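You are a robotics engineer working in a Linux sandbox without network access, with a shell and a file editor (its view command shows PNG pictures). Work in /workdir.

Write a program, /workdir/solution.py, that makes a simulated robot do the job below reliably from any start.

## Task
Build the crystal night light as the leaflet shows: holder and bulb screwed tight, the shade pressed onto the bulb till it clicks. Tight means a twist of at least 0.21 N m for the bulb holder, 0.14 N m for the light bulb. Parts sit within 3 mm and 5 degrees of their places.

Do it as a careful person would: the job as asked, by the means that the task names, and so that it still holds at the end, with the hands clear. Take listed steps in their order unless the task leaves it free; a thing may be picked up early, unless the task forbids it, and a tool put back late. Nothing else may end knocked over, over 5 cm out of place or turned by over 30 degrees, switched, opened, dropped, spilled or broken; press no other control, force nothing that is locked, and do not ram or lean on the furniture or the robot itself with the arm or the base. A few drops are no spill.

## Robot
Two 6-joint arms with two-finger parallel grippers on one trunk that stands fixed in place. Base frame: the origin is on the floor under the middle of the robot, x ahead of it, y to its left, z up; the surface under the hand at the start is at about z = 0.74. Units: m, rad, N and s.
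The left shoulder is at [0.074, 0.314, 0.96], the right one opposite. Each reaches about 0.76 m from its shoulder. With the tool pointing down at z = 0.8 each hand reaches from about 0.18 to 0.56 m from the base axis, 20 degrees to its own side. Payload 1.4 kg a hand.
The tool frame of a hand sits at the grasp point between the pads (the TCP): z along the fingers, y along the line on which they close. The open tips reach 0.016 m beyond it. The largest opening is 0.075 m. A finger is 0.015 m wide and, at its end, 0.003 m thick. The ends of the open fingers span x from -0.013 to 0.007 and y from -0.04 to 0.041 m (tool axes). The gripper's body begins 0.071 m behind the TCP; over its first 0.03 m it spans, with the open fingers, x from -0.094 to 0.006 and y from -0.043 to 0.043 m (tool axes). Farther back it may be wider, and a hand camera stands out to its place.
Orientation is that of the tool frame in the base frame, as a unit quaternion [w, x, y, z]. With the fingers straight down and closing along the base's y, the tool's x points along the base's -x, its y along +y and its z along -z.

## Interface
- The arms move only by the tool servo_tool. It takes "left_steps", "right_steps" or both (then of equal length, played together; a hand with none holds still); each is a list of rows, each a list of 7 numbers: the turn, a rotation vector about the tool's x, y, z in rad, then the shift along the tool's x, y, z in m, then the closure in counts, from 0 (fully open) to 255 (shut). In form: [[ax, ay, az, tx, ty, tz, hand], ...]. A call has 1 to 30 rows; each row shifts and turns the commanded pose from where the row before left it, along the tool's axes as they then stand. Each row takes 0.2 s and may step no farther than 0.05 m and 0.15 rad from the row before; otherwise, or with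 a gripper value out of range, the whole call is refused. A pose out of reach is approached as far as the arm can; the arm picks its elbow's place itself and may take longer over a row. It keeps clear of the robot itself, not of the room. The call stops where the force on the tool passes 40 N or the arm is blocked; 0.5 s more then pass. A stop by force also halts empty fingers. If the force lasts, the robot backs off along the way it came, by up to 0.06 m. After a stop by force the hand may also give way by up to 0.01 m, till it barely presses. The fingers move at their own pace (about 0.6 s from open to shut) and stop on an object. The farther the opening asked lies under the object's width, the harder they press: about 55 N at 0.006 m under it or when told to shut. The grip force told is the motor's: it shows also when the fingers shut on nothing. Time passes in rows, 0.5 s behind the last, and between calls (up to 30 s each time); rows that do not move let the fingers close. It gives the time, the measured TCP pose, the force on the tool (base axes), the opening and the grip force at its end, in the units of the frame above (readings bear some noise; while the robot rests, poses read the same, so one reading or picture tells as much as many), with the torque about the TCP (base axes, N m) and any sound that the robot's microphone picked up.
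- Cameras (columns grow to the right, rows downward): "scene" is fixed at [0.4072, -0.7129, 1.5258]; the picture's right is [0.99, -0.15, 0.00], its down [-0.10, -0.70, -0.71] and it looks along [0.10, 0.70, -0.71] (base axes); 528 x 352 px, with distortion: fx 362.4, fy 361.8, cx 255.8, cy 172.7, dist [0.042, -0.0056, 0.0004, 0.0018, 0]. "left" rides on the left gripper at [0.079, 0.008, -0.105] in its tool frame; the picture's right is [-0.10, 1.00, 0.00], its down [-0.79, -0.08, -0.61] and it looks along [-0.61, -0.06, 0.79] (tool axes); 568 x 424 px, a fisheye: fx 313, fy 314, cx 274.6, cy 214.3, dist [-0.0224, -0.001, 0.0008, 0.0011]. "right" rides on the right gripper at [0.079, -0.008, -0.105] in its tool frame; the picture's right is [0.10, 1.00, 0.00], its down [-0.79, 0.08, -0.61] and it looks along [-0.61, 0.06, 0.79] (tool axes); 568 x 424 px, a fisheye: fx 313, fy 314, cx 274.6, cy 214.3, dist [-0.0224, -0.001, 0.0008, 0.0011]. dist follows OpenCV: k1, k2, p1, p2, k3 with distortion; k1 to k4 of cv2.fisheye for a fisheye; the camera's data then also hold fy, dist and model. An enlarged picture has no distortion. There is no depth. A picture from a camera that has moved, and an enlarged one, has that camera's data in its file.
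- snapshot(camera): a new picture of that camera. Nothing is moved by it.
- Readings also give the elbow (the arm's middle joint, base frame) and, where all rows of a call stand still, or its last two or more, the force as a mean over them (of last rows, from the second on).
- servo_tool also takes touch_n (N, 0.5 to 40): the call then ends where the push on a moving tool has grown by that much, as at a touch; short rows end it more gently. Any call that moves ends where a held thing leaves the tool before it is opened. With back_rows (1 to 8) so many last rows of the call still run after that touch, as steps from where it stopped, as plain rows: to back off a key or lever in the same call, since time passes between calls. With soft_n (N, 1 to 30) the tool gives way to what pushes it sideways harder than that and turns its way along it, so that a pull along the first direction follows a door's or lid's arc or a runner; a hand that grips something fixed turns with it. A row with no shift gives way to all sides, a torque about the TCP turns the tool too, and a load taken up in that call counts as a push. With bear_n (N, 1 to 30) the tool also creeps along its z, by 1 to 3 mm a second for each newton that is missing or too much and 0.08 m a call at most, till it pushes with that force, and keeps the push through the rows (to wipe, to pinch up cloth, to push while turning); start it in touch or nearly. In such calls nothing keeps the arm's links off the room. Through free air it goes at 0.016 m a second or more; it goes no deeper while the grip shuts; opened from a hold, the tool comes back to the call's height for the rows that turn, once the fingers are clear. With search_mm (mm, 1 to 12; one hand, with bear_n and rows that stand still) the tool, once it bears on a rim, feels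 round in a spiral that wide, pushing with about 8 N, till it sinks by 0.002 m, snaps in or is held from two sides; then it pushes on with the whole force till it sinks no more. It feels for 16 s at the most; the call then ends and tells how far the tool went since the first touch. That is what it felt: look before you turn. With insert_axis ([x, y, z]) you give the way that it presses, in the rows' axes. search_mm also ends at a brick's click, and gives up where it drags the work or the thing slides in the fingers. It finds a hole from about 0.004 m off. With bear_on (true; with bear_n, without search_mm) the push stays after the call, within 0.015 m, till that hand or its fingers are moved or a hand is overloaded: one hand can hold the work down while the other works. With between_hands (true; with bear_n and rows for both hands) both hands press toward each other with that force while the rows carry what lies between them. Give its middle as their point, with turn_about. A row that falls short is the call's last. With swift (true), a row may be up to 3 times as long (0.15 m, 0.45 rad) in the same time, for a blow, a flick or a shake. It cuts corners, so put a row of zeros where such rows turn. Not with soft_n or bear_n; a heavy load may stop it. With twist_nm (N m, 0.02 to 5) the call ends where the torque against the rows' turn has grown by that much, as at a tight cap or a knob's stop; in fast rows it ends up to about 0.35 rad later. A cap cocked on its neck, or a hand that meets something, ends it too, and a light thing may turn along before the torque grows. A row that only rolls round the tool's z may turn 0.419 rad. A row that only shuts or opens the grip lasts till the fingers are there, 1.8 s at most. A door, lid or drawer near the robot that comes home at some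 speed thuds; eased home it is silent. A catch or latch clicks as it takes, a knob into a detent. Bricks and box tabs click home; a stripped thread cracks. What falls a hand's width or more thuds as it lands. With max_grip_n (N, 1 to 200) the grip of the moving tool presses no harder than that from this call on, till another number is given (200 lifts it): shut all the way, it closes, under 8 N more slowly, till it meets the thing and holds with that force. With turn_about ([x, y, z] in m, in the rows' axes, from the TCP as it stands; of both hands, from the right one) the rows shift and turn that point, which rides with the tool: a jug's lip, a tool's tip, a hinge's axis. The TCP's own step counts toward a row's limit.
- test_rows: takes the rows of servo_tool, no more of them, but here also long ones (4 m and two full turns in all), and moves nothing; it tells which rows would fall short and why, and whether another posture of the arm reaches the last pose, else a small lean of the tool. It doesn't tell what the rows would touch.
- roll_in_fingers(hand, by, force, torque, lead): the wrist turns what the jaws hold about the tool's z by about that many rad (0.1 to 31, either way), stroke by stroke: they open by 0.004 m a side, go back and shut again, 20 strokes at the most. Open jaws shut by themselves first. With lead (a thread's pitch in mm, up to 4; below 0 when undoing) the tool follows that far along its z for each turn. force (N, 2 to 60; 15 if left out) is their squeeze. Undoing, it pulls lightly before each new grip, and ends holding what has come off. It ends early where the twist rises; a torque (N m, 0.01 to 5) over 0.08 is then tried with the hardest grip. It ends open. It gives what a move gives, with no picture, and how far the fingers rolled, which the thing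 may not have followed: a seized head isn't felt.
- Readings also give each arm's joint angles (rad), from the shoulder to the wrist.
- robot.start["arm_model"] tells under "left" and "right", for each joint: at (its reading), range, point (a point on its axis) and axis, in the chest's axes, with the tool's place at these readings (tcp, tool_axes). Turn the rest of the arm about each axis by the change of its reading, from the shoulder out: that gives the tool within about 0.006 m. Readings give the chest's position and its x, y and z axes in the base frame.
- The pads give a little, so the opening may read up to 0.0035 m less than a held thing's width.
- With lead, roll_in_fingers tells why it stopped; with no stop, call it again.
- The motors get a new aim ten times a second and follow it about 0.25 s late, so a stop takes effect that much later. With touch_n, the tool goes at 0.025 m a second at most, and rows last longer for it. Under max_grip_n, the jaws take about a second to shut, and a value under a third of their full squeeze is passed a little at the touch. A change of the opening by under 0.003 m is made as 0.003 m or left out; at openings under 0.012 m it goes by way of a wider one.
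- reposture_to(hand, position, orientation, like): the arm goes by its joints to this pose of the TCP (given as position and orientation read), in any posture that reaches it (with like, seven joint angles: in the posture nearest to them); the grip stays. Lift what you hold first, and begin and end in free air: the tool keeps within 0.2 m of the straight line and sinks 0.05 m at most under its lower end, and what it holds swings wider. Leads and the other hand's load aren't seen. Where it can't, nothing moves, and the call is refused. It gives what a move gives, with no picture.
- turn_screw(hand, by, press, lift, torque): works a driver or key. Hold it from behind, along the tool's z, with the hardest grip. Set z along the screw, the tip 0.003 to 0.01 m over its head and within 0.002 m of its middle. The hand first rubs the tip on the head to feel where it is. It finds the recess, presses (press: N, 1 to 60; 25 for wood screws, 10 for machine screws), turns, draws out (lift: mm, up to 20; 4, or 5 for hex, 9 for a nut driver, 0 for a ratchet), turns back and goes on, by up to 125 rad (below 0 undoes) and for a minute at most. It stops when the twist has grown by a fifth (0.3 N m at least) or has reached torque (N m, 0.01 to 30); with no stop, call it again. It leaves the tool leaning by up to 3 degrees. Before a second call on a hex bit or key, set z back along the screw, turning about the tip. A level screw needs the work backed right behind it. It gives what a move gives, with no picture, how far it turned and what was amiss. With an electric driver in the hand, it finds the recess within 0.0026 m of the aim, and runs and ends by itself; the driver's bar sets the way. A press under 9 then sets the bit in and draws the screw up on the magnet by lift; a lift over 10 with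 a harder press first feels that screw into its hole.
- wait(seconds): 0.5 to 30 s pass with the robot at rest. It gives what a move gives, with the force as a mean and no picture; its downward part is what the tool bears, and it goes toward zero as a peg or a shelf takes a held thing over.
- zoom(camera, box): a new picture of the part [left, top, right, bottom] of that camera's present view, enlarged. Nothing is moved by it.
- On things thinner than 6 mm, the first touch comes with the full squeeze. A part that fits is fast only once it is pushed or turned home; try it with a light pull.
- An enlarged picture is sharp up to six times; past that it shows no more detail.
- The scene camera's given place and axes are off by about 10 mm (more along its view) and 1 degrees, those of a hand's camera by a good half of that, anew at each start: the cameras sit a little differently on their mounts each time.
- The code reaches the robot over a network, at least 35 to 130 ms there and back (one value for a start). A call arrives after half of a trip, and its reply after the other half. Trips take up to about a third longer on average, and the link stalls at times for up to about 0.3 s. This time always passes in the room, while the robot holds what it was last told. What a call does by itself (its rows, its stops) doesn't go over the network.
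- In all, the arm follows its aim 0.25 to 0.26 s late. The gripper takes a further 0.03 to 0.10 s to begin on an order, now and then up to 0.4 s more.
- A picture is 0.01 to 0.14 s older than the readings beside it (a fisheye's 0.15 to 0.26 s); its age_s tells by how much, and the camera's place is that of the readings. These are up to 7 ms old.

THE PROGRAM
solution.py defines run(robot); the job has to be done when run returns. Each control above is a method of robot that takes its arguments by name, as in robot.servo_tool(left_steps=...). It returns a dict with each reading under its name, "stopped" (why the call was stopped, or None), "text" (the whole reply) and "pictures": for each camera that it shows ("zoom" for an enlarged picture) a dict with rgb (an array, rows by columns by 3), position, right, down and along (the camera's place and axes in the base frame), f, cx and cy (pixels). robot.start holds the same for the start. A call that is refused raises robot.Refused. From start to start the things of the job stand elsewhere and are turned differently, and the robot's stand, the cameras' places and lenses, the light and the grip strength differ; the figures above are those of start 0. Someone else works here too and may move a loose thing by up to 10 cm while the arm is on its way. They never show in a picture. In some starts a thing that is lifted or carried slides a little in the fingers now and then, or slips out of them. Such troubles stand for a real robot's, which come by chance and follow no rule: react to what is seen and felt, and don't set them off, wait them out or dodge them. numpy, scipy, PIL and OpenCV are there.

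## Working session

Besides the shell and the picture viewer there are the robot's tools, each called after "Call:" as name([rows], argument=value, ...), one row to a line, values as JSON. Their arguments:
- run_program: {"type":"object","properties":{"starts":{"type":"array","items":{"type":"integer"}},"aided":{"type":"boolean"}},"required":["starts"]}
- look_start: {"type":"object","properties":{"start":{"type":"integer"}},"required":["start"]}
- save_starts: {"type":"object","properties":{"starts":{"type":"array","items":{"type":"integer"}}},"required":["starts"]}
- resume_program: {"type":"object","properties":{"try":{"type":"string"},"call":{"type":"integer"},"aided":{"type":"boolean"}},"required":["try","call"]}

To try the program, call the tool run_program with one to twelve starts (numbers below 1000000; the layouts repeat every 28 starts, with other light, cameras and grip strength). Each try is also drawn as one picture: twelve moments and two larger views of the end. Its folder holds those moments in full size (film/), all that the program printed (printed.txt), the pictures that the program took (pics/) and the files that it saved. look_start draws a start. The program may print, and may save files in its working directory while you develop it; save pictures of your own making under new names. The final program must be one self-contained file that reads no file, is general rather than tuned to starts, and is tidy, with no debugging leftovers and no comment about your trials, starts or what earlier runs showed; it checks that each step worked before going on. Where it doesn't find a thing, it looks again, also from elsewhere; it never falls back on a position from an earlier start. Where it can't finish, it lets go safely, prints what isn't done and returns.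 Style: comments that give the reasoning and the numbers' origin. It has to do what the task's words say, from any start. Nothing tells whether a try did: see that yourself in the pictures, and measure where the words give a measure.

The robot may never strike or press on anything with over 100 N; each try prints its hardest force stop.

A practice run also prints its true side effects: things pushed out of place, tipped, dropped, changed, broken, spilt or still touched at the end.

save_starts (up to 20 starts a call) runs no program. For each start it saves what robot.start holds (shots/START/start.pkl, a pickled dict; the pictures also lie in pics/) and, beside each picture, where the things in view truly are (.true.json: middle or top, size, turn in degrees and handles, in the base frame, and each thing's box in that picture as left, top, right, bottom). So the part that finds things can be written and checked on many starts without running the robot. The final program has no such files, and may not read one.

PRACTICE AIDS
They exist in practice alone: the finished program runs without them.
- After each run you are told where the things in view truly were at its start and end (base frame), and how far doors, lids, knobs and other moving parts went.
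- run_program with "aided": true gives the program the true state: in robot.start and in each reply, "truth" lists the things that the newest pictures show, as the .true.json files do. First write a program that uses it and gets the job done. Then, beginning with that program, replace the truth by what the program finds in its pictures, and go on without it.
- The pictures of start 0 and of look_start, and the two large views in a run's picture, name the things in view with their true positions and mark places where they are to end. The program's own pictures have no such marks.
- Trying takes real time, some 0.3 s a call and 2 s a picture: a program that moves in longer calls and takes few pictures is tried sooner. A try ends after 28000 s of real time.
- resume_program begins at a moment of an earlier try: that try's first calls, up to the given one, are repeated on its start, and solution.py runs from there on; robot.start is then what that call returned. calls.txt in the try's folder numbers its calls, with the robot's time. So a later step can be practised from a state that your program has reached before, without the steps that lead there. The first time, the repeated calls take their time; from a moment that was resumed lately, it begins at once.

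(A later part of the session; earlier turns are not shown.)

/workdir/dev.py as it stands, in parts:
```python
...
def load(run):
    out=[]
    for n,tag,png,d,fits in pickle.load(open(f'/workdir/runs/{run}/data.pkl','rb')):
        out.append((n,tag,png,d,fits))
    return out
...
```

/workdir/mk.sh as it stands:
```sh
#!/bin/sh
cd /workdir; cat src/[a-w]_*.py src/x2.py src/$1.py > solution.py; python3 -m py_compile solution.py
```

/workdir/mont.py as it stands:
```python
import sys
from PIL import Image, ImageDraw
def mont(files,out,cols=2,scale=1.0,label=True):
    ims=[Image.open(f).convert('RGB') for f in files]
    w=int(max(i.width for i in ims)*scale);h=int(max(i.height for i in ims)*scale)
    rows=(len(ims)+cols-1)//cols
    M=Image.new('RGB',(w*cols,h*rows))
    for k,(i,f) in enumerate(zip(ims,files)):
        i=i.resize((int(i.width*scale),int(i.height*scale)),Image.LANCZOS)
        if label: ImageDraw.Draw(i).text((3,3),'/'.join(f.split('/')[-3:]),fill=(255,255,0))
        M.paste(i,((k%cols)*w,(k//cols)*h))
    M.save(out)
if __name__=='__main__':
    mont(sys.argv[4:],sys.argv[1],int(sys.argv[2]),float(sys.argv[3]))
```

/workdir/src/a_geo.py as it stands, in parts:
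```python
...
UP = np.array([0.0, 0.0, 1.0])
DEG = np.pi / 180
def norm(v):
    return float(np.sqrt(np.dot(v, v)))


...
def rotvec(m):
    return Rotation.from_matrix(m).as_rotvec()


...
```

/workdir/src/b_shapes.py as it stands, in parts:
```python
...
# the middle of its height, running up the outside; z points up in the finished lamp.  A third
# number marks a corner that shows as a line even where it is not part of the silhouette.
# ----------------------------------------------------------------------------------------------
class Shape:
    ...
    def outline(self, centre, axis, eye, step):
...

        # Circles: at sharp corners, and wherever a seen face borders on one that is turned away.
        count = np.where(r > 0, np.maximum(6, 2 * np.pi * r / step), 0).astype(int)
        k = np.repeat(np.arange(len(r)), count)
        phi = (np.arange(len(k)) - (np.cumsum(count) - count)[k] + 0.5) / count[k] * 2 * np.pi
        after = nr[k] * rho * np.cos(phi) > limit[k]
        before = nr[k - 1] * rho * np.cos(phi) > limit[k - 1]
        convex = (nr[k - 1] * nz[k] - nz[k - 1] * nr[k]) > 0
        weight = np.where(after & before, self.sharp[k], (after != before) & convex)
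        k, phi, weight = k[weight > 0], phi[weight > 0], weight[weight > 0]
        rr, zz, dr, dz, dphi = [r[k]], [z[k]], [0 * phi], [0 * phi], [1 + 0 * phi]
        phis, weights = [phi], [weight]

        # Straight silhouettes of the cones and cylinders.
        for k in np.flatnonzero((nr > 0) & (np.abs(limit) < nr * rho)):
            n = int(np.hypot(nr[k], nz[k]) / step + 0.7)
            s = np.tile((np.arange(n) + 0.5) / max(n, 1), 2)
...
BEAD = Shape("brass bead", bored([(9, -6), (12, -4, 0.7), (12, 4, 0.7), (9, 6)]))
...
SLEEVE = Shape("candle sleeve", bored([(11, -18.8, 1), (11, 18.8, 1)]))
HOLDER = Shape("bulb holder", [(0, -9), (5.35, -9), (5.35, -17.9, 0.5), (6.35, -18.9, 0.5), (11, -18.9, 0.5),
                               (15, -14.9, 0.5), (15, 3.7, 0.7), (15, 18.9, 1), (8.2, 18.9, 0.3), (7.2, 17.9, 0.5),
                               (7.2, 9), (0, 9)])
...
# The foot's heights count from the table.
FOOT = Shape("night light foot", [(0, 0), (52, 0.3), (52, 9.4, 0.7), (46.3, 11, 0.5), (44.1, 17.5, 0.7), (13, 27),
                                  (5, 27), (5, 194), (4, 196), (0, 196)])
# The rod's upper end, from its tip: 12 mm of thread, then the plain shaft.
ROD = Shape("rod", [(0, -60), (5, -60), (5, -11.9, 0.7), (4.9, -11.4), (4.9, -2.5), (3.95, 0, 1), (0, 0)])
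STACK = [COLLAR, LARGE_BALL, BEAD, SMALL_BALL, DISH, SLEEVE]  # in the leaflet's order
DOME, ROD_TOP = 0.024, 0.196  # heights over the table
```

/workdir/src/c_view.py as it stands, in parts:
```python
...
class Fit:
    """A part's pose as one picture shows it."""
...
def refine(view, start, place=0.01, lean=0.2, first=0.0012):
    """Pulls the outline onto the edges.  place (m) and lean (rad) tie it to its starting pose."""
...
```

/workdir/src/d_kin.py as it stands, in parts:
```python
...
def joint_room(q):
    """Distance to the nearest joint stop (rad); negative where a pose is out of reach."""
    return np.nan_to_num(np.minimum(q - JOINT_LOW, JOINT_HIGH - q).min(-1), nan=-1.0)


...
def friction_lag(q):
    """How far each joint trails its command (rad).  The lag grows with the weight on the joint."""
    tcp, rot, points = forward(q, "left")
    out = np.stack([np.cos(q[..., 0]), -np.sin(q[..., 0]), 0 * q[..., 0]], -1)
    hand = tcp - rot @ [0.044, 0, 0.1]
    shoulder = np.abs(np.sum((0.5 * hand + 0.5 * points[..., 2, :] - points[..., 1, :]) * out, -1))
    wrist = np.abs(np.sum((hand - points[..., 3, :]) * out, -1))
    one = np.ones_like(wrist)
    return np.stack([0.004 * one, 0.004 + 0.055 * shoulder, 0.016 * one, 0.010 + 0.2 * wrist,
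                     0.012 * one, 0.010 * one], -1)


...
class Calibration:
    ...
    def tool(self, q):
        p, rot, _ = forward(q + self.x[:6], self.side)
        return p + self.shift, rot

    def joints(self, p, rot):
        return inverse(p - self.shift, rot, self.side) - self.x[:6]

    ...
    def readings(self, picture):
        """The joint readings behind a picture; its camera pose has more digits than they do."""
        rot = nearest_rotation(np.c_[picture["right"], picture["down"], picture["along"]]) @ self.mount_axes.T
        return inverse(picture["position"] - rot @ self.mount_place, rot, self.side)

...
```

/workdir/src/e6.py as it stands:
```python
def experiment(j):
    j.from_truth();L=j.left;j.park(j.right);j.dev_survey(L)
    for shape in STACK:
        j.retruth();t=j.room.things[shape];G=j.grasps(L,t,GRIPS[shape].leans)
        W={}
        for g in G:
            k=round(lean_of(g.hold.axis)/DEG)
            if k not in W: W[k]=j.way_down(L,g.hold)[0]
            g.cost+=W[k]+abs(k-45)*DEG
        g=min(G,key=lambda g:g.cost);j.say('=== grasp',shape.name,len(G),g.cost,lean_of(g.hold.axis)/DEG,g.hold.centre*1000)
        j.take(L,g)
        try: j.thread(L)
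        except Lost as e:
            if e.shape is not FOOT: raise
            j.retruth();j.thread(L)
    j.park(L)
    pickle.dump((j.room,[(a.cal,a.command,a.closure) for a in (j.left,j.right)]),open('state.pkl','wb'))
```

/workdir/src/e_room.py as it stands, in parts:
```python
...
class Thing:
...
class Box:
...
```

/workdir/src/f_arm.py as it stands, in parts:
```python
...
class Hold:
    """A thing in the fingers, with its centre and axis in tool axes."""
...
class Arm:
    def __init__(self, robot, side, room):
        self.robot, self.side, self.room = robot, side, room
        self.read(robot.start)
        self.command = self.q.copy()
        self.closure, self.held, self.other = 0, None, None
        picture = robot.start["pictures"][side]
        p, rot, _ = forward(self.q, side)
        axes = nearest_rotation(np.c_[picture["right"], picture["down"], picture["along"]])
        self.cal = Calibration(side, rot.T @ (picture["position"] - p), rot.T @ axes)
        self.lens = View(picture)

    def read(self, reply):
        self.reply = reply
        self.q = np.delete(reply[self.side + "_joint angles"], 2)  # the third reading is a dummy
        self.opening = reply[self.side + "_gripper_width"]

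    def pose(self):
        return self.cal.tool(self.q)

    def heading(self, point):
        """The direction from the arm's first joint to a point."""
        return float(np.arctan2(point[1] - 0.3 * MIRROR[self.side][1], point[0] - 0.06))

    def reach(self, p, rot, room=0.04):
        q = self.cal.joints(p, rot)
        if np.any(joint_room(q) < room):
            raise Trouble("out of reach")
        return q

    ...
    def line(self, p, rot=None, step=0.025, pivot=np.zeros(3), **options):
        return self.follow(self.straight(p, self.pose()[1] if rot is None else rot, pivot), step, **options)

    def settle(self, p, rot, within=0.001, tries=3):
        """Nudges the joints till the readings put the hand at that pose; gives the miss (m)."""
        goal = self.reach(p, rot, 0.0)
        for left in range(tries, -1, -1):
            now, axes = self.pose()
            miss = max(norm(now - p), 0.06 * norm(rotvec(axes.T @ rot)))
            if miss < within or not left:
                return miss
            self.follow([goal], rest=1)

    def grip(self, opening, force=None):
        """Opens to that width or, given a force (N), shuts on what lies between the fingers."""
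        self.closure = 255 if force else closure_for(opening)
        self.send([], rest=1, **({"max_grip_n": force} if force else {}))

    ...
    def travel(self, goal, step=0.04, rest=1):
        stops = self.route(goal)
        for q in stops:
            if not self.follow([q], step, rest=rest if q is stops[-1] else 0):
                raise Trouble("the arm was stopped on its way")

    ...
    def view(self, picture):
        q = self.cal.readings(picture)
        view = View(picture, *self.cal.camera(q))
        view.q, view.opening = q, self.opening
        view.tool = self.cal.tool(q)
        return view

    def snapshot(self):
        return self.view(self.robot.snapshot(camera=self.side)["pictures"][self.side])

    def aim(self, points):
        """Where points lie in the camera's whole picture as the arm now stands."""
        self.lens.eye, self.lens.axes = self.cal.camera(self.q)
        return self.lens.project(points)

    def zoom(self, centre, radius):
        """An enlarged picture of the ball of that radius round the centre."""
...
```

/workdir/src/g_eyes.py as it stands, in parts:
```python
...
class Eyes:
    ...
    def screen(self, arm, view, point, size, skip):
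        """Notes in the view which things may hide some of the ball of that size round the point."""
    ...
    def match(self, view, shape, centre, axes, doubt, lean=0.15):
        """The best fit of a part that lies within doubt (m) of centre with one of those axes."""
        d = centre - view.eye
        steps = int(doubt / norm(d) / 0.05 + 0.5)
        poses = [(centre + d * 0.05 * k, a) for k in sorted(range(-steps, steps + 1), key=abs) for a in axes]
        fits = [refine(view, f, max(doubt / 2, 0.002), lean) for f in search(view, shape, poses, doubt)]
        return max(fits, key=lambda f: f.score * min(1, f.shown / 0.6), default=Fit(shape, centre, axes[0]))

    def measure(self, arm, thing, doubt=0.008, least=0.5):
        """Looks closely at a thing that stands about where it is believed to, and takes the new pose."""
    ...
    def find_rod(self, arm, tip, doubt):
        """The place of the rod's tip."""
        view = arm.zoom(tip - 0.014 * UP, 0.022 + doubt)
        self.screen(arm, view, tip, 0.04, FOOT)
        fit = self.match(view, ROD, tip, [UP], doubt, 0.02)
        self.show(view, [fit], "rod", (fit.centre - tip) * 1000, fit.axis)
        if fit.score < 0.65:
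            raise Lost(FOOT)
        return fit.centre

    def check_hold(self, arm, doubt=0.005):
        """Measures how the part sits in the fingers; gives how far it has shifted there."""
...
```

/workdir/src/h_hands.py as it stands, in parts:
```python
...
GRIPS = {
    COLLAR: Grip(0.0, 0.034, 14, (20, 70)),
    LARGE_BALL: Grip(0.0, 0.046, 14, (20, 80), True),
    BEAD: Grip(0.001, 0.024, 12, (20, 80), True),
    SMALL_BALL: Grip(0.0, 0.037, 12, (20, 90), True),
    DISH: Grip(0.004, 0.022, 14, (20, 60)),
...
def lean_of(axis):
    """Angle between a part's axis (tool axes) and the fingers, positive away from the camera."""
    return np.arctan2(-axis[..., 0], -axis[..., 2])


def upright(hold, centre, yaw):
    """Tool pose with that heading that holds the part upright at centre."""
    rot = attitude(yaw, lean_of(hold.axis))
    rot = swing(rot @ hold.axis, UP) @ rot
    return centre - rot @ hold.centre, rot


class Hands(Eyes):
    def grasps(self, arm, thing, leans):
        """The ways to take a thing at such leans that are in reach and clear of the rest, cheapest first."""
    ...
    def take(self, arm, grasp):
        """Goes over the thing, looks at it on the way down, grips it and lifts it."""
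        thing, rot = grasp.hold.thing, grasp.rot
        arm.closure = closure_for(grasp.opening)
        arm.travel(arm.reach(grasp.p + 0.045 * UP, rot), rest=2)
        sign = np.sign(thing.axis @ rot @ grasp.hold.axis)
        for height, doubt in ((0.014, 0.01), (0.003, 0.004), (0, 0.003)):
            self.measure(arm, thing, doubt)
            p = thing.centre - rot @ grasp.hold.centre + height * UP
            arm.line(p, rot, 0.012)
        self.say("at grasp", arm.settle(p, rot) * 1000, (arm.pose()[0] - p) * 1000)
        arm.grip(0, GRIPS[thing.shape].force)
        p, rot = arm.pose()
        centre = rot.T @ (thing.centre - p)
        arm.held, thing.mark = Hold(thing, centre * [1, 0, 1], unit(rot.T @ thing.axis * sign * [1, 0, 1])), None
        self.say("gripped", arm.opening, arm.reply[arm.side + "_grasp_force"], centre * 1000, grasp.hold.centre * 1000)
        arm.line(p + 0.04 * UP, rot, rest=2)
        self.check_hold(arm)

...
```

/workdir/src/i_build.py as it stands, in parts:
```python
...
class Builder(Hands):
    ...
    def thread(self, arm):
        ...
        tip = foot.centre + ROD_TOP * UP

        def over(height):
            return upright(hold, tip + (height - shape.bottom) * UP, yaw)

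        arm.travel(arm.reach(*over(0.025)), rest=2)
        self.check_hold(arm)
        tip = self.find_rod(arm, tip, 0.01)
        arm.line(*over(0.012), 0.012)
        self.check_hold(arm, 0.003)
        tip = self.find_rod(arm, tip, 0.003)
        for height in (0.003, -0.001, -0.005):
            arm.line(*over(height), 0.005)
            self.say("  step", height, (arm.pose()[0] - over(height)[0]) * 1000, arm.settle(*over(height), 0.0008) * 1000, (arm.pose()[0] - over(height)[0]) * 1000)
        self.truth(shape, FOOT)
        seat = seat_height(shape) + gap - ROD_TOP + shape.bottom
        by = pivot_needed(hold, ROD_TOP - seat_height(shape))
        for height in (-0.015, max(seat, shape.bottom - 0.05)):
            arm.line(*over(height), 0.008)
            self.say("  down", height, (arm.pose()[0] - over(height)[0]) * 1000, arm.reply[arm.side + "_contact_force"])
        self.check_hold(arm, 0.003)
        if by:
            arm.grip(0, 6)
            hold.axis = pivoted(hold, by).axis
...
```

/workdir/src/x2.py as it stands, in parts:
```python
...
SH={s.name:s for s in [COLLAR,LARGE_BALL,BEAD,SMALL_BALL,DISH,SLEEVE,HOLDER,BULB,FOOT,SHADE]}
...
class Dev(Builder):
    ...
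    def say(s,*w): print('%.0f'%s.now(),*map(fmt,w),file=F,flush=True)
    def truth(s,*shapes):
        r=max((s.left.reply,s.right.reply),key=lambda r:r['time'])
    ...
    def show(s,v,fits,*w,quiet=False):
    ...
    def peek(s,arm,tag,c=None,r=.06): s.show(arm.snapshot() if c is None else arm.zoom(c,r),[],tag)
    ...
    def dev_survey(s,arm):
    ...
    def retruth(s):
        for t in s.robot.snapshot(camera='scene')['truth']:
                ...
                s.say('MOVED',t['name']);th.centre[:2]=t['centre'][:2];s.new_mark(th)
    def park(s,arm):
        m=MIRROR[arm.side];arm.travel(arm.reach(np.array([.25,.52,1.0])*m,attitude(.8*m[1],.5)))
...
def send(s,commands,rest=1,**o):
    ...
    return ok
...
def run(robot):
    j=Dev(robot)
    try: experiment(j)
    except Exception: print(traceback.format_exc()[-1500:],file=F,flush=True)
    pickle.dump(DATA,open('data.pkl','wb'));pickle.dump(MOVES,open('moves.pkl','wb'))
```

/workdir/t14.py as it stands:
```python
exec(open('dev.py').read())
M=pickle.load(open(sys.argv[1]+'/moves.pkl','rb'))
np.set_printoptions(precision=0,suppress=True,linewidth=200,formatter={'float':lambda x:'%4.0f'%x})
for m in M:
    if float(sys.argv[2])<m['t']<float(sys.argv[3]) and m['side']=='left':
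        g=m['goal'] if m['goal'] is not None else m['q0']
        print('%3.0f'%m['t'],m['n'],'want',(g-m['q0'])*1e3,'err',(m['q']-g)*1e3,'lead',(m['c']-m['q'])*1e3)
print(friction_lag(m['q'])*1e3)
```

```bash
cd /workdir
python3 - <<'E'
p='/workdir/src/d_kin.py';s=open(p).read()
s=s.replace('''    return np.stack([0.004 * one, 0.004 + 0.055 * shoulder, 0.016 * one, 0.010 + 0.2 * wrist,
                     0.012 * one, 0.010 * one], -1)
''','''    return np.stack([0.008 * one, 0.005 + 0.06 * shoulder, 0.016 * one, 0.010 + 0.16 * wrist,
                     0.013 * one, 0.012 * one], -1)


# Measured with the hand's camera against small steps of each joint (rad): half the play between
# a reading and its link, and how far a joint that breaks loose may miss its aim.
PLAY = np.array([3.2, 1.2, 1.0, 1.2, 1.5, 1.0]) * 1e-3
JUMP = np.array([1.2, 3, 4, 4, 4, 2]) * 1e-3
''')
open(p,'w').write(s)
p='/workdir/src/f_arm.py';s=open(p).read()
s=s.replace('''        self.read(robot.start)
''','''        self.q = np.delete(robot.start[side + "_joint angles"], 2)
        self.read(robot.start)
''')
s=s.replace('''        self.q = np.delete(reply[self.side + "_joint angles"], 2)  # the third reading is a dummy
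''','''        reading = np.delete(reply[self.side + "_joint angles"], 2)  # the third reading is a dummy
        self.slack = np.clip(reading - self.q, -PLAY, PLAY)
        self.q = reading - self.slack
''')
a=s.index("    def settle(");b=s.index("    def grip(")
s=s[:a]+'''    def settle(self, p, rot, point=np.zeros(3), level=0.0008, height=0.0012, tilt=0.025, tries=8):
        """Nudges the hand till its point (tool axes) is that near its place at the pose.

        A joint that moves at all moves by jumps, so each nudge uses the joints that do least harm.
        """
        def miss(q):
            now, axes = self.cal.tool(q)
            return np.r_[(p + rot @ point - now - axes @ point) / [level, level, height], rotvec(rot @ axes.T) / tilt]

        def worst(e):
            return max(norm(e[:2]), abs(e[2]), norm(e[3:]))

        for _ in range(tries):
            e = miss(self.q)
            if worst(e) < 1:
                break
            jac = np.array([e - miss(self.q + 1e-3 * d) for d in np.eye(6)]).T / 1e-3
            lead, lag = self.command - self.q, friction_lag(self.q)
            options = []
            for bits in range(1, 64):
                used = (bits >> np.arange(6)) % 2
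                move = np.linalg.lstsq(jac * used, e, rcond=1e-6)[0] * used
                rest = e - jac @ move
                doubt = jac * used * JUMP * np.where(move * lead > 0, 1, 1.4)
                options.append((worst(rest) > 0.6, rest @ rest + np.sum(doubt ** 2), bits, move))
            move = min(options)[3]
            way = np.sign(move)
            goal = np.where(way, self.q + move + way * np.maximum(lead * way + 0.0005, 0.8 * lag), self.command)
            if not self.send(list(np.linspace(self.command, goal, 3 + int(np.abs(move).max() / 0.03))[1:])):
                break
            self.nudges += 1
        return worst(miss(self.q))

'''+s[b:]
s=s.replace("self.closure, self.held, self.other = 0, None, None","self.closure, self.held, self.other = 0, None, None\n        self.nudges = 0")
s=s.replace("        q = self.cal.readings(picture)\n","        q = self.cal.readings(picture) - self.slack\n")
open(p,'w').write(s)

p='/workdir/src/g_eyes.py';s=open(p).read()
s=s.replace('''        fit = self.match(view, ROD, tip, [UP], doubt, 0.02)
''','''        fit = self.match(view, ROD, tip, [UP], doubt, 0.02)
        # The long shaft fits at any height, so try several for the tip.
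        starts = [Fit(ROD, np.r_[fit.centre[:2], tip[2] + dz], UP) for dz in (-0.003, -0.0015, 0, 0.0015, 0.003)]
        fit = max([fit] + [refine(view, f, 0.003, 0.02) for f in starts], key=lambda f: f.score)
''')
open(p,'w').write(s)
p='/workdir/src/b_shapes.py';s=open(p).read()
s=s.replace('''ROD = Shape("rod", [(0, -60), (5, -60), (5, -11.9, 0.7), (4.9, -11.4), (4.9, -2.5), (3.95, 0, 1), (0, 0)])
''','''ROD = Shape("rod", [(0, -36), (5, -36, -1), (5, -11.9, 1), (4.9, -11.4), (4.9, -2.5), (3.95, 0, 1), (0, 0)])
''')
s=s.replace("(after != before) & convex)","(after != before) & convex & (self.sharp[k] >= 0))")
s=s.replace("# number marks a corner that shows as a line even where it is not part of the silhouette.","# number marks a corner that shows as a line even where it is not part of the silhouette (or,\n# if negative, one that is not there at all).")
s=s.replace('''FOOT = Shape("night light foot", [(0, 0), (52, 0.3), (52, 9.4, 0.7), (46.3, 11, 0.5), (44.1, 17.5, 0.7), (13, 27),
                                  (5, 27),''','''FOOT = Shape("night light foot", [(0, 0), (52, 0), (52, 9, 0.7), (46.3, 10.4, 0.5), (44.1, 16.5, 0.7), (15, 24),
                                  (5, 24),''')
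open(p,'w').write(s)

p='/workdir/src/h_hands.py';s=open(p).read()
s=s.replace('''        for height, doubt in ((0.014, 0.01), (0.003, 0.004), (0, 0.003)):
            self.measure(arm, thing, doubt)
            p = thing.centre - rot @ grasp.hold.centre + height * UP
            arm.line(p, rot, 0.012)
        self.say("at grasp", arm.settle(p, rot) * 1000, (arm.pose()[0] - p) * 1000)
''','''        for height, doubt in ((0.016, 0.01), (0.004, 0.004)):
            self.measure(arm, thing, doubt)
            arm.line(thing.centre - rot @ grasp.hold.centre + height * UP, rot, 0.012)
        self.measure(arm, thing, 0.003)
        p = thing.centre - rot @ grasp.hold.centre
        n = arm.nudges
        self.say("at grasp", arm.settle(p, rot, grasp.hold.centre, 0.0012, 0.0009, 0.035), arm.nudges - n, (arm.pose()[0] - p) * 1000)
''')
open(p,'w').write(s)
p='/workdir/src/i_build.py';s=open(p).read()
a=s.index("        arm.line(*over(0.012), 0.012)");b=s.index("        self.truth(shape, FOOT)\n        seat")
s=s[:a]+'''        arm.line(*over(0.014), 0.012)
        arm.settle(*over(0.012), hold.centre, 0.0015, 0.003)
        self.check_hold(arm, 0.003)
        tip = self.find_rod(arm, tip, 0.003)
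        for height in (0.005, -0.004):
            n = arm.nudges
            self.say("  step", height, arm.settle(*over(height), hold.centre + shape.bottom * hold.axis, 0.0008, 0.002, 0.04), arm.nudges - n, (arm.pose()[0] + arm.pose()[1] @ (hold.centre + shape.bottom * hold.axis) - tip - height * UP) * 1000)
'''+s[b:]
open(p,'w').write(s)
p='/workdir/src/x2.py';s=open(p).read()
s=s.replace("    def park(s,arm):","""    def save(s,name='state'):
        pickle.dump(([(t.shape.name,t.centre,t.axis,t.mark) for t in s.room.things.values()],[(b.centre,b.half,b.axes) for b in s.room.boards],
          [(a.cal.__dict__,a.command,a.closure,a.q,a.held and (a.held.thing.shape.name,a.held.centre,a.held.axis)) for a in (s.left,s.right)],s.marks),open(name+'.pkl','wb'))
    def restore(s,path):
        T,B,A,s.marks=pickle.load(open('/workdir/runs/'+path+'.pkl','rb'))
        for n,c,a,m in T: s.room.things[SH[n]]=Thing(SH[n],c,a);s.room.things[SH[n]].mark=m
        for c,h,a in B: s.room.boards.append(Box(c,h));s.room.boards[-1].axes=a
        for a,(cal,c,cl,q,h) in zip((s.left,s.right),A):
            a.cal.__dict__=cal;a.command,a.closure,a.q=c,cl,q;a.held=h and Hold(s.room.things[SH[h[0]]],h[1],h[2])
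    def park(s,arm):""")
s=s.replace("    j=Dev(robot)\n","    if 'left' not in robot.start.get('pictures',{}): robot.start['pictures']={k:robot.snapshot(camera=k)['pictures'][k] for k in ('left','right')}\n    j=Dev(robot)\n")
open(p,'w').write(s)
p='/workdir/src/e6.py';s=open(p).read()
s=s[:s.index("    pickle.dump((j.room")]+'''    j.retruth();R=j.right;j.dev_survey(R);j.park(R);j.save()
'''
open(p,'w').write(s)
E
./mk.sh e6
```

```text
(no output)
```

Call:
run_program(starts=[11], aided=true)

```text
start 11: the program ran to its end; ended at 135 s after 108 calls; force stops 0; side effects: none; picture: runs/017_start11/film.png
truly, at the start (base frame, m): night light foot middle [0.378, -0.013, 0.838], turned -154.0 degrees; bronze collar middle [0.313, 0.156, 0.752], turned 87.0 degrees; large crystal ball middle [0.38, 0.375, 0.769], turned 69.0 degrees; brass bead middle [0.507, 0.383, 0.754], turned 167.0 degrees; small crystal ball middle [0.501, 0.203, 0.764], turned -78.0 degrees; drip dish middle [0.269, 0.347, 0.759], turned -67.0 degrees; candle sleeve middle [0.26, 0.174, 0.767], turned 7.0 degrees; bulb holder middle [0.344, -0.391, 0.763], turned 24.0 degrees; light bulb middle [0.38, -0.222, 0.764], turned 64.0 degrees; small lampshade middle [0.51, -0.23, 0.794], turned 69.0 degrees; crystal ball board middle [0.382, 0.281, 0.749], turned -90.0 degrees; lampshade board middle [0.386, -0.286, 0.751], turned -96.0 degrees
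truly, at the end (base frame, m): night light foot middle [0.385, -0.017, 0.838], turned -154.0 degrees; bronze collar middle [0.385, -0.017, 0.77], turned 122.0 degrees; large crystal ball middle [0.385, -0.016, 0.797], turned 31.0 degrees; brass bead middle [0.526, 0.36, 0.746], turned -179.0 degrees; small crystal ball middle [0.501, 0.203, 0.764], turned -78.0 degrees; drip dish middle [0.269, 0.347, 0.759], turned -67.0 degrees; candle sleeve middle [0.26, 0.174, 0.767], turned 7.0 degrees; bulb holder middle [0.344, -0.391, 0.763], turned 24.0 degrees; light bulb middle [0.38, -0.222, 0.764], turned 64.0 degrees; small lampshade middle [0.51, -0.23, 0.794], turned 69.0 degrees; crystal ball board middle [0.382, 0.281, 0.749], turned -90.0 degrees; folded blue t-shirt middle [0.415, -0.71, 0.771], turned -89.0 degrees; folded blue t-shirt middle [0.425, -0.706, 0.75], turned -91.0 degrees; lampshade board middle [0.386, -0.286, 0.751], turned -96.0 degrees; night light leaflet middle [0.722, 0.01, 0.873], turned -93.0 degrees
```

```bash
cd /workdir && tail -n +13 runs/017_start11/log.txt | cut -c1-130 | sed 's/  */ /g' | head -70
```

```text
30 #10 collar 0.95/1.00 measure [-0.47 0.03 2.14] 1.987
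31 #11 collar 0.96/1.00 measure [-0.41 -0.06 0.3 ] 0.1928
33 #12 collar 0.95/1.00 measure [-0.01 0.42 -0.3 ] 0.1378
34 at grasp 0.7993 1 [-0.03 -0.62 0.72]
36 gripped 0.033 13.2 [ 0.71 0.22 11.64] [ 0.8 -0. 11.5]
38 #13 collar 0.94/0.90 hold [ 0.78 0.07 -0.68] 0.5808 [ 1.49 0.07 10.96] 17.42 0.4633
38 way 0.5102 0 0.002
42 #14 collar 0.90/0.90 hold [-0.06 -0. 0.08] 0.09855 [ 1.43 0.07 11.04] 17.33 0.4273
42 #15 rod 0.79/0.78 rod [0.61 0.99 3.17] [-0. 0.03 1. ]
46 #16 collar 0.90/0.90 hold [ 0. -0.01 0.02] 0.01845 [ 1.43 0.05 11.05] 17.34 0.4158
46 #17 rod 0.92/0.62 rod [-0.15 -0.3 0.67] [0.01 0. 1. ]
49 step 0.005 0.6562 2 [ 0.49 -0.18 0.46]
54 step -0.004 0.6583 4 [0.05 0.12 1.32]
54 TRUTH t foot [0.378, -0.013, 0.838] t0 y-154; collar [0.378, -0.014, 0.939] t1 y113;
56 down -0.015 [-0.33 0.93 0.96] [2.8, -2.1, 0.0]
58 down -0.056 [-0.99 0.7 -1.2 ] [0.2, -0.2, 1.0]
58 #18 collar 0.82/0.90 hold [-0.02 -0. 0.02] 0.395 [ 1.42 0.05 11.07] 16.95 0.3655
64 pivot 38 [-1.74 0.75 -4.08] 0.033
64 #19 collar 0.55/0.95 hold [ 1.33 -0.54 -0.37] 4.253 [ 2.75 -0.49 10.7 ] 51.88 3.31
64 TRUTH t foot [0.378, -0.013, 0.838] t0 y-154; collar [0.378, -0.013, 0.881] t6 y119;
67 seat [ 1.65 -2.34 2.87] [-3.0, 2.7, 3.4] 0.0327
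70 #20 collar 0.89/0.88 measure [ 3.11 -2.91 0.07] 1.205
70 TRUTH t foot [0.384, -0.017, 0.838] t0 y-156; collar [0.384, -0.017, 0.77] t0 y120;
70 === grasp large crystal ball 884 0.2545 45 [-2. 0. 4.]
77 #21 l ball 0.91/1.00 measure [ 0.26 -1.38 0.68] 0.2745
78 #22 l ball 0.89/1.00 measure [-0.26 2.02 0.93] 0.1738
80 #23 l ball 0.90/1.00 measure [-0.68 0.12 -0.08] 0.5903
81 at grasp 0.6785 1 [ 0.26 0.02 -0.62]
83 gripped 0.0446 14.2 [-3.32 -0.51 3.95] [-2. 0. 4.]
85 #24 l ball 0.88/1.00 hold [ 0.7 0.04 -0.46] 0.9909 [-2.62 0.04 3.48] 45.28 0.8529
85 way 0.12 0 0.002
90 #25 l ball 0.82/1.00 hold [-0.05 0.04 0.23] 0.8887 [-2.67 0.08 3.71] 45.75 0.09855
90 #26 rod 0.83/1.00 rod [ 5.77 -0.49 2.93] [-0.02 0.04 1. ]
93 #27 l ball 0.79/1.00 hold [-0.07 -0.05 0.12] 0.1688 [-2.74 0.03 3.84] 45.88 -0.008717
93 #28 rod 0.86/1.00 rod [-0.38 -1.8 0.24] [-0. 0.02 1. ]
94 step 0.005 0.6227 1 [0.13 0.18 1.25]
102 step -0.004 0.8872 6 [ 0.36 -0.57 1.77]
102 TRUTH t foot [0.384, -0.017, 0.838] t0 y-156; l ball [0.384, -0.017, 0.954] t2 y34;
104 down -0.015 [-0.46 0.96 -3.9 ] [0.6, -0.2, 0.4]
106 down -0.071 [-0.75 1.03 -0.62] [0.1, -0.3, -0.1]
106 #29 l ball 0.84/1.00 hold [-0.04 -0.04 0.02] 0.1583 [-2.78 -0.01 3.85] 45.88 0.1495
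110 pivot 11 [-1.24 2.1 -6.77] 0.0449
110 #30 l ball 0.80/1.00 hold [ 0.18 0.05 -0.08] 3.388 [-2.6 0.04 3.77] 54.69 -2.435
110 TRUTH t foot [0.384, -0.016, 0.838] t0 y-155; l ball [0.383, -0.015, 0.878] t2 y34;
113 seat [-1.11 0.72 1.1 ] [-0.7, 0.8, 0.7] 0.0446
115 #31 l ball 0.79/1.00 measure [-1.12 0.33 1.04] 0.2532
115 TRUTH t foot [0.385, -0.017, 0.838] t0 y-154; l ball [0.385, -0.016, 0.797] t0 y31;
115 === grasp brass bead 382 1.372 40 [ 2.04 0. 13.27]
123 #32 s bead 0.96/1.00 measure [ 1.65 -0.65 1.23] 0.439
124 #33 s bead 0.96/1.00 measure [-0.1 0.61 0.68] 0.09365
126 #34 s bead 0.95/1.00 measure [-0.85 -0.33 -0.24] 0.04808
131 at grasp 0.7637 4 [-0.41 -0.37 -0.64]
133 gripped 0.0231 12.2 [ 1.2 0.69 13.08] [ 2.04 0. 13.27]
 STOP stopped in row 4 (left hand): the held thing left the tool; the commanded pose is now the measured one
Traceback (most recent call last):
 File "solution.py", line 1253, in run
 try: experiment(j)
 ~~~~~~~~~~^^^
 File "solution.py", line 1266, in experiment
 j.take(L,g)
 ~~~~~~^^^^^
 File "solution.py", line 1072, in take
 self.check_hold(arm)
 ~~~~~~~~~~~~~~~^^^^^
 File "solution.py", line 963, in check_hold
 raise Lost(shape)
<run_path>.Lost: the brass bead is not where it was
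```

```bash
cd /workdir && python3 mont.py v/a.png 4 0.55 runs/017_start11/d0{12,13,19,34}.jpg; python3 t14.py runs/017_start11 126 140; tail -4 runs/017_start11/calls.txt
```

```text
127 2 want [   0    0    0    0    0    0] err [   0   11    2   -3    0   -5] lead [   8   17   15  -16  -13  -13]
128 2 want [   0    0    0    0    0    0] err [   0    0    1    0   -2   -9] lead [   8  -20   14  -16  -11   -8]
130 2 want [   0    0    0    0    0    0] err [   0    0    0    0    0    0] lead [   8  -24   14  -16  -11   -8]
131 2 want [   0    0    0    0    0    0] err [   0   -2    0    0    0    0] lead [   8  -26   14  -16  -11   -8]
133 0 want [   0    0    0    0    0    0] err [   0    0    0    0   -2    0] lead [   8  -26   14  -16   -9   -8]
135 2 want [  -0 -117  -23  140    0   -0] err [   1    2   -6   12    0    0] lead [   0    0    0    0    0    0]
[   8   21   16   24   13   12]
105 129.8 s servo_tool
106 131.0 s servo_tool
107 133.0 s servo_tool
108 135.1 s servo_tool
```

View /workdir/v/a.png

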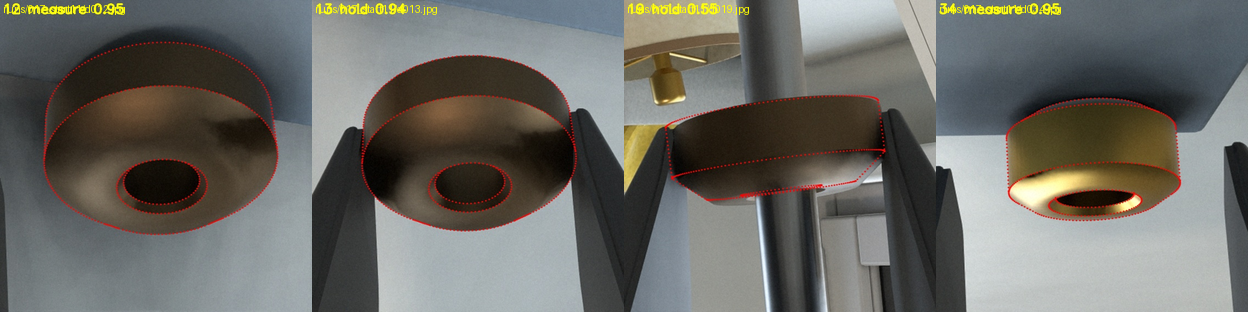

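```bash
cd /workdir && cat > src/e11.py <<'E'
def experiment(j):
    L=j.left;p,rot=L.pose()
    for k in range(8):
        j.peek(L,'lift',L.pose()[0]+rot@[0,0,.012],.025);j.truth(BEAD)
        d=rot.T@(UP*(.012 if k==0 else .008));r=j.robot.servo_tool(left_steps=[[0,0,0,*d,255],[0]*6+[255]]);L.read(r);j.say(r['stopped'],L.opening,r['left_grasp_force'])
E
./mk.sh e11
```

```text
(no output)
```

Call:
resume_program(try="017_start11", call=107, aided=true)

```text
start 11: the program ran to its end; ended at 143 s after 18 calls; force stops 0; side effects: lamp bead is still touched; picture: runs/018_start11/film.png
truly, at the start (base frame, m): night light foot middle [0.378, -0.013, 0.838], turned -154.0 degrees; bronze collar middle [0.313, 0.156, 0.752], turned 87.0 degrees; large crystal ball middle [0.38, 0.375, 0.769], turned 69.0 degrees; brass bead middle [0.507, 0.383, 0.754], turned 167.0 degrees; small crystal ball middle [0.501, 0.203, 0.764], turned -78.0 degrees; drip dish middle [0.269, 0.347, 0.759], turned -67.0 degrees; candle sleeve middle [0.26, 0.174, 0.767], turned 7.0 degrees; bulb holder middle [0.344, -0.391, 0.763], turned 24.0 degrees; light bulb middle [0.38, -0.222, 0.764], turned 64.0 degrees; small lampshade middle [0.51, -0.23, 0.794], turned 69.0 degrees; crystal ball board middle [0.382, 0.281, 0.749], turned -90.0 degrees; lampshade board middle [0.386, -0.286, 0.751], turned -96.0 degrees
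truly, at the end (base frame, m): night light foot middle [0.385, -0.017, 0.838], turned -154.0 degrees; bronze collar middle [0.385, -0.017, 0.77], turned 122.0 degrees; large crystal ball middle [0.385, -0.016, 0.797], turned 31.0 degrees; brass bead middle [0.5, 0.379, 0.813], turned 168.0 degrees; small crystal ball middle [0.501, 0.203, 0.764], turned -78.0 degrees; drip dish middle [0.269, 0.347, 0.759], turned -67.0 degrees; candle sleeve middle [0.26, 0.174, 0.767], turned 7.0 degrees; bulb holder middle [0.344, -0.391, 0.763], turned 24.0 degrees; light bulb middle [0.38, -0.222, 0.764], turned 64.0 degrees; small lampshade middle [0.51, -0.23, 0.794], turned 69.0 degrees; crystal ball board middle [0.382, 0.281, 0.749], turned -90.0 degrees; folded blue t-shirt middle [0.415, -0.71, 0.771], turned -89.0 degrees; folded blue t-shirt middle [0.425, -0.706, 0.75], turned -91.0 degrees; lampshade board middle [0.386, -0.286, 0.751], turned -96.0 degrees; night light leaflet middle [0.722, 0.01, 0.873], turned -93.0 degrees
```

```bash
cd /workdir && python3 mont.py v/a.png 4 0.5 runs/018_start11/d00{0,1,3,7}.jpg; grep -v "^[0-9]* #" runs/018_start11/log.txt | cut -c1-100
```

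```text
133    TRUTH s bead [0.507, 0.381, 0.754] t0 y168;
134 None 0.0231 12.7
134    TRUTH s bead [0.511, 0.382, 0.767] t1 y168;
136 None 0.0231 12.8
136    TRUTH s bead [0.508, 0.381, 0.772] t1 y168;
137 None 0.0238 0.4
137    TRUTH s bead [0.507, 0.381, 0.779] t1 y168;
138 None 0.0231 13
138    TRUTH s bead [0.505, 0.38, 0.784] t0 y168;
139 None 0.0231 12.7
139    TRUTH s bead [0.502, 0.38, 0.79] t0 y168;
140 None 0.0231 12.3
140    TRUTH s bead [0.501, 0.38, 0.798] t0 y168;
142 None 0.0231 13.2
142    TRUTH s bead [0.501, 0.379, 0.805] t0 y168;
143 None 0.0231 13
```

View /workdir/v/a.png

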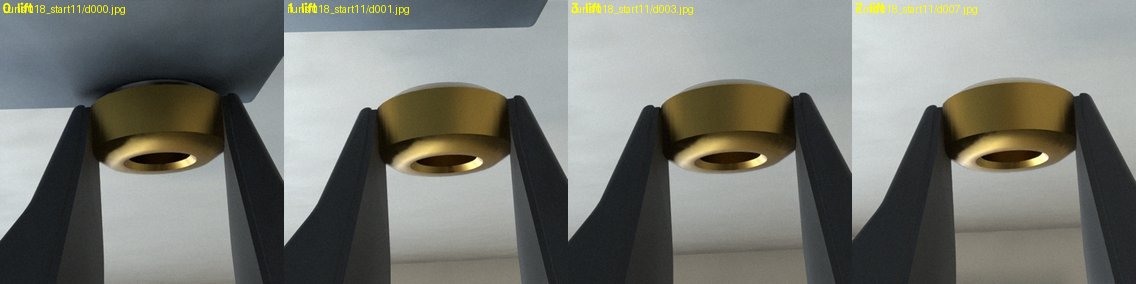

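```bash
cd /workdir
./mk.sh e6
```

```text
(no output)
```

Call:
run_program(starts=[19], aided=true)

```text
start 19: the program ran to its end; ended at 305 s after 271 calls; force stops 0; side effects: none; picture: runs/019_start19/film.png
truly, at the start (base frame, m): night light foot middle [0.42, 0.024, 0.838], turned 45.0 degrees; bronze collar middle [0.533, 0.413, 0.751], turned -98.0 degrees; large crystal ball middle [0.284, 0.37, 0.769], turned 177.0 degrees; brass bead middle [0.428, 0.474, 0.746], turned -15.0 degrees; small crystal ball middle [0.501, 0.273, 0.764], turned 1.0 degrees; drip dish middle [0.385, 0.339, 0.759], turned -121.0 degrees; candle sleeve middle [0.413, 0.226, 0.767], turned 69.0 degrees; bulb holder middle [0.449, -0.145, 0.763], turned -100.0 degrees; light bulb middle [0.289, -0.176, 0.764], turned -59.0 degrees; small lampshade middle [0.434, -0.317, 0.795], turned -70.0 degrees; crystal ball board middle [0.405, 0.309, 0.749], turned -83.0 degrees; lampshade board middle [0.389, -0.208, 0.751], turned -96.0 degrees; folded blue t-shirt middle [0.415, -0.66, 0.771], turned -89.0 degrees; folded blue t-shirt middle [0.425, -0.655, 0.75], turned -91.0 degrees
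truly, at the end (base frame, m): night light foot middle [0.42, 0.024, 0.838], turned 45.0 degrees; bronze collar middle [0.42, 0.024, 0.77], turned -143.0 degrees; large crystal ball middle [0.42, 0.025, 0.797], turned 61.0 degrees; brass bead middle [0.42, 0.024, 0.824], turned -83.0 degrees; small crystal ball middle [0.42, 0.025, 0.846], turned -35.0 degrees; drip dish middle [0.42, 0.024, 0.874], turned -143.0 degrees; candle sleeve middle [0.42, 0.024, 0.904], turned 32.0 degrees; bulb holder middle [0.449, -0.145, 0.763], turned -100.0 degrees; light bulb middle [0.289, -0.176, 0.764], turned -59.0 degrees; small lampshade middle [0.434, -0.317, 0.795], turned -70.0 degrees; folded blue t-shirt middle [0.415, -0.66, 0.771], turned -89.0 degrees; folded blue t-shirt middle [0.425, -0.655, 0.75], turned -91.0 degrees; crystal ball board middle [0.405, 0.309, 0.749], turned -83.0 degrees; lampshade board middle [0.389, -0.208, 0.751], turned -96.0 degrees
```

```bash
cd /workdir && grep "step\|at grasp\|===" runs/019_start19/log.txt | cut -c1-70 | tr '\n' '|' | sed 's/  */ /g'; echo; tail -n 9 runs/019_start19/log.txt | cut -c1-140; cat > src/e12.py <<'E'
def experiment(j):
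    j.restore('019_start19/state');R=j.right;shape=HOLDER;t=j.room.things[shape];foot=j.room.things[FOOT]
    G=j.grasps(R,t,GRIPS[shape].leans);g=min(G,key=lambda g:g.cost+abs(lean_of(g.hold.axis)-1.1));j.say('===',len(G),g.cost,lean_of(g.hold.axis)/DEG)
    j.take(R,g);h=R.held;tip=foot.centre+ROD_TOP*UP;y0=R.heading(tip);pt=lambda:h.centre+shape.bottom*h.axis
    ys=[y for y in y0+np.arange(-100,101,5)*DEG if joint_room(R.cal.joints(*upright(h,tip+.03*UP,y)))>.08];j.say('yaws',(ys[0]-y0)/DEG,(ys[-1]-y0)/DEG)
    hi,lo=min(ys[-1],y0+60*DEG),max(ys[0],y0-60*DEG)
    over=lambda z,y:upright(h,tip+(z-shape.bottom)*UP,y)
    R.travel(R.reach(*over(.025,hi)),rest=2);j.check_hold(R)
    def rod():
        v=R.zoom(tip-.014*UP,.035);j.screen(R,v,tip,.04,SLEEVE);sl=j.room.things[SLEEVE];f=j.match(v,SLEEVE,tip-.032*UP,[UP],.012,.02);j.show(v,[f],'sleeve',(f.centre+.032*UP-tip)*1000);return f.centre+.032*UP
    tip=rod();R.line(*over(.012,hi),.012);R.settle(*over(.01,hi),pt(),.0015,.003,.015);j.check_hold(R,.003);tip=rod()
    def state(tag):
        p,rot=R.pose();j.say(tag,(p+rot@pt()-tip)*1000,'F',R.reply['right_contact_force'],'T',R.reply['right_torque'],R.opening,[k+':'+str(v) for k,v in R.reply.items() if 'sound' in k or 'hear' in k]);j.peek(R,tag,tip,.04);j.truth(shape,FOOT)
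    for z in (.004,-.002): R.settle(*over(z,hi),pt(),.0008,.0015,.015,5);state('z')
    R.line(*over(-.007,hi),.004);state('press');j.save('s1')
    z=-.006
    for k in range(4):
        R.line(*over(z,lo),.03,h.centre,swing_step=.08,twist_nm=.15);state('stroke')
        z=(R.pose()[0]+R.pose()[1]@pt()-tip)[2]
        R.grip(.044);R.line(*over(z,hi),.04,h.centre);j.peek(R,'open',tip,.04);j.truth(shape,FOOT);R.settle(*over(z,hi),pt(),.001,.0015,.02,4);R.grip(0,15);z-=.002
    j.save()
E
./mk.sh e12
```

```text
22 === grasp bronze collar 116 1.671 50 [ 0. -0. 10.]|32 at grasp 0.4567 2 [ 0.23 -0.48 -0.16]|48 step 0.005 0.7504 5 [-0.5 -0.03 -1.5 ]|50 step -0.004 0.7244 1 [-0.55 0.18 1.14]|63 === grasp large crystal ball 454 0.5518 45 [-2. 0. 4.]|76 at grasp 0.7377 3 [ 0.5 -0.73 0.17]|98 step 0.005 0.8678 8 [ 0.07 -0.51 1.74]|100 step -0.004 0.9737 2 [-0.56 0.54 0.21]|112 === grasp brass bead 357 1.38 40 [ 2.04 0. 13.27]|122 at grasp 0.923 1 [ 1.05 -0.27 0.2 ]|136 step 0.005 0.6803 3 [-0.47 -0.27 -0.95]|138 step -0.004 0.4875 2 [ 0.13 -0.28 0.97]|150 === grasp small crystal ball 829 0.2961 40 [-2. 0. 4.]|160 at grasp 0.5553 1 [ 0.01 -0.32 0.52]|179 step 0.005 0.9472 6 [-0.54 0.53 0.34]|185 step -0.004 0.5821 5 [-0.35 0.26 -0.1 ]|196 === grasp drip dish 596 0.7008 45 [ 2.83 0. 12.83]|212 at grasp 0.8582 7 [ 0.43 1.06 -0.3 ]|230 step 0.005 0.3525 6 [0.14 0.07 0.25]|232 step -0.004 0.5772 1 [-0.2 0.42 0.77]|239 === grasp candle sleeve 914 0.132 45 [0.83 0. 6.83]|248 at grasp 0.7072 2 [-0.79 0.2 -0.56]|264 step 0.005 0.5644 2 [ 0.12 -0.03 1.13]|267 step -0.004 0.6047 2 [0.16 0.42 1.21]|
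281 #74 t bulb 0.70/1.00 tilt
281 #76 gertip 0.94/1.00 tip [-0.43  3.26 -7.88]
281 #77 gertip 0.89/1.00 tip [-2.67  3.46 -3.53]
284 #78 holder 0.85/1.00 tilt
300 [-0.    0.49 -0.21 -5.31 -1.16 -0.01] [ 0.01 -0.   -1.76  2.53 -3.05  4.09] [-0.24  0.06  0.13]
300 night light foot [-6.53  0.96  0.22]
300 bulb holder [-5.39  0.42  1.51]
300 light bulb [-5.01 -1.77  1.1 ]
300 small lampshade [-3.61  0.42 -1.26]
```

Call:
resume_program(try="019_start19", call=271, aided=true)

```text
start 19: the program ran to its end; ended at 407 s after 69 calls; force stops 0; side effects: lamp holder is still touched; picture: runs/020_start19/film.png
truly, at the start (base frame, m): night light foot middle [0.42, 0.024, 0.838], turned 45.0 degrees; bronze collar middle [0.533, 0.413, 0.751], turned -98.0 degrees; large crystal ball middle [0.284, 0.37, 0.769], turned 177.0 degrees; brass bead middle [0.428, 0.474, 0.746], turned -15.0 degrees; small crystal ball middle [0.501, 0.273, 0.764], turned 1.0 degrees; drip dish middle [0.385, 0.339, 0.759], turned -121.0 degrees; candle sleeve middle [0.413, 0.226, 0.767], turned 69.0 degrees; bulb holder middle [0.449, -0.145, 0.763], turned -100.0 degrees; light bulb middle [0.289, -0.176, 0.764], turned -59.0 degrees; small lampshade middle [0.434, -0.317, 0.795], turned -70.0 degrees; crystal ball board middle [0.405, 0.309, 0.749], turned -83.0 degrees; lampshade board middle [0.389, -0.208, 0.751], turned -96.0 degrees; folded blue t-shirt middle [0.415, -0.66, 0.771], turned -89.0 degrees; folded blue t-shirt middle [0.425, -0.655, 0.75], turned -91.0 degrees
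truly, at the end (base frame, m): night light foot middle [0.426, 0.048, 0.838], turned 14.0 degrees; large crystal ball middle [0.425, 0.048, 0.797], turned 31.0 degrees; brass bead middle [0.426, 0.048, 0.824], turned -114.0 degrees; small crystal ball middle [0.425, 0.048, 0.846], turned -66.0 degrees; drip dish middle [0.425, 0.048, 0.874], turned -175.0 degrees; candle sleeve middle [0.425, 0.048, 0.904], turned 0.0 degrees; bulb holder middle [0.426, 0.048, 0.947], turned -37.0 degrees; light bulb middle [0.289, -0.176, 0.764], turned -59.0 degrees; small lampshade middle [0.434, -0.317, 0.795], turned -70.0 degrees; lampshade board middle [0.389, -0.208, 0.751], turned -96.0 degrees; night light leaflet middle [0.767, 0.047, 0.873], turned -76.0 degrees; crystal ball board middle [0.405, 0.309, 0.749], turned -83.0 degrees
```

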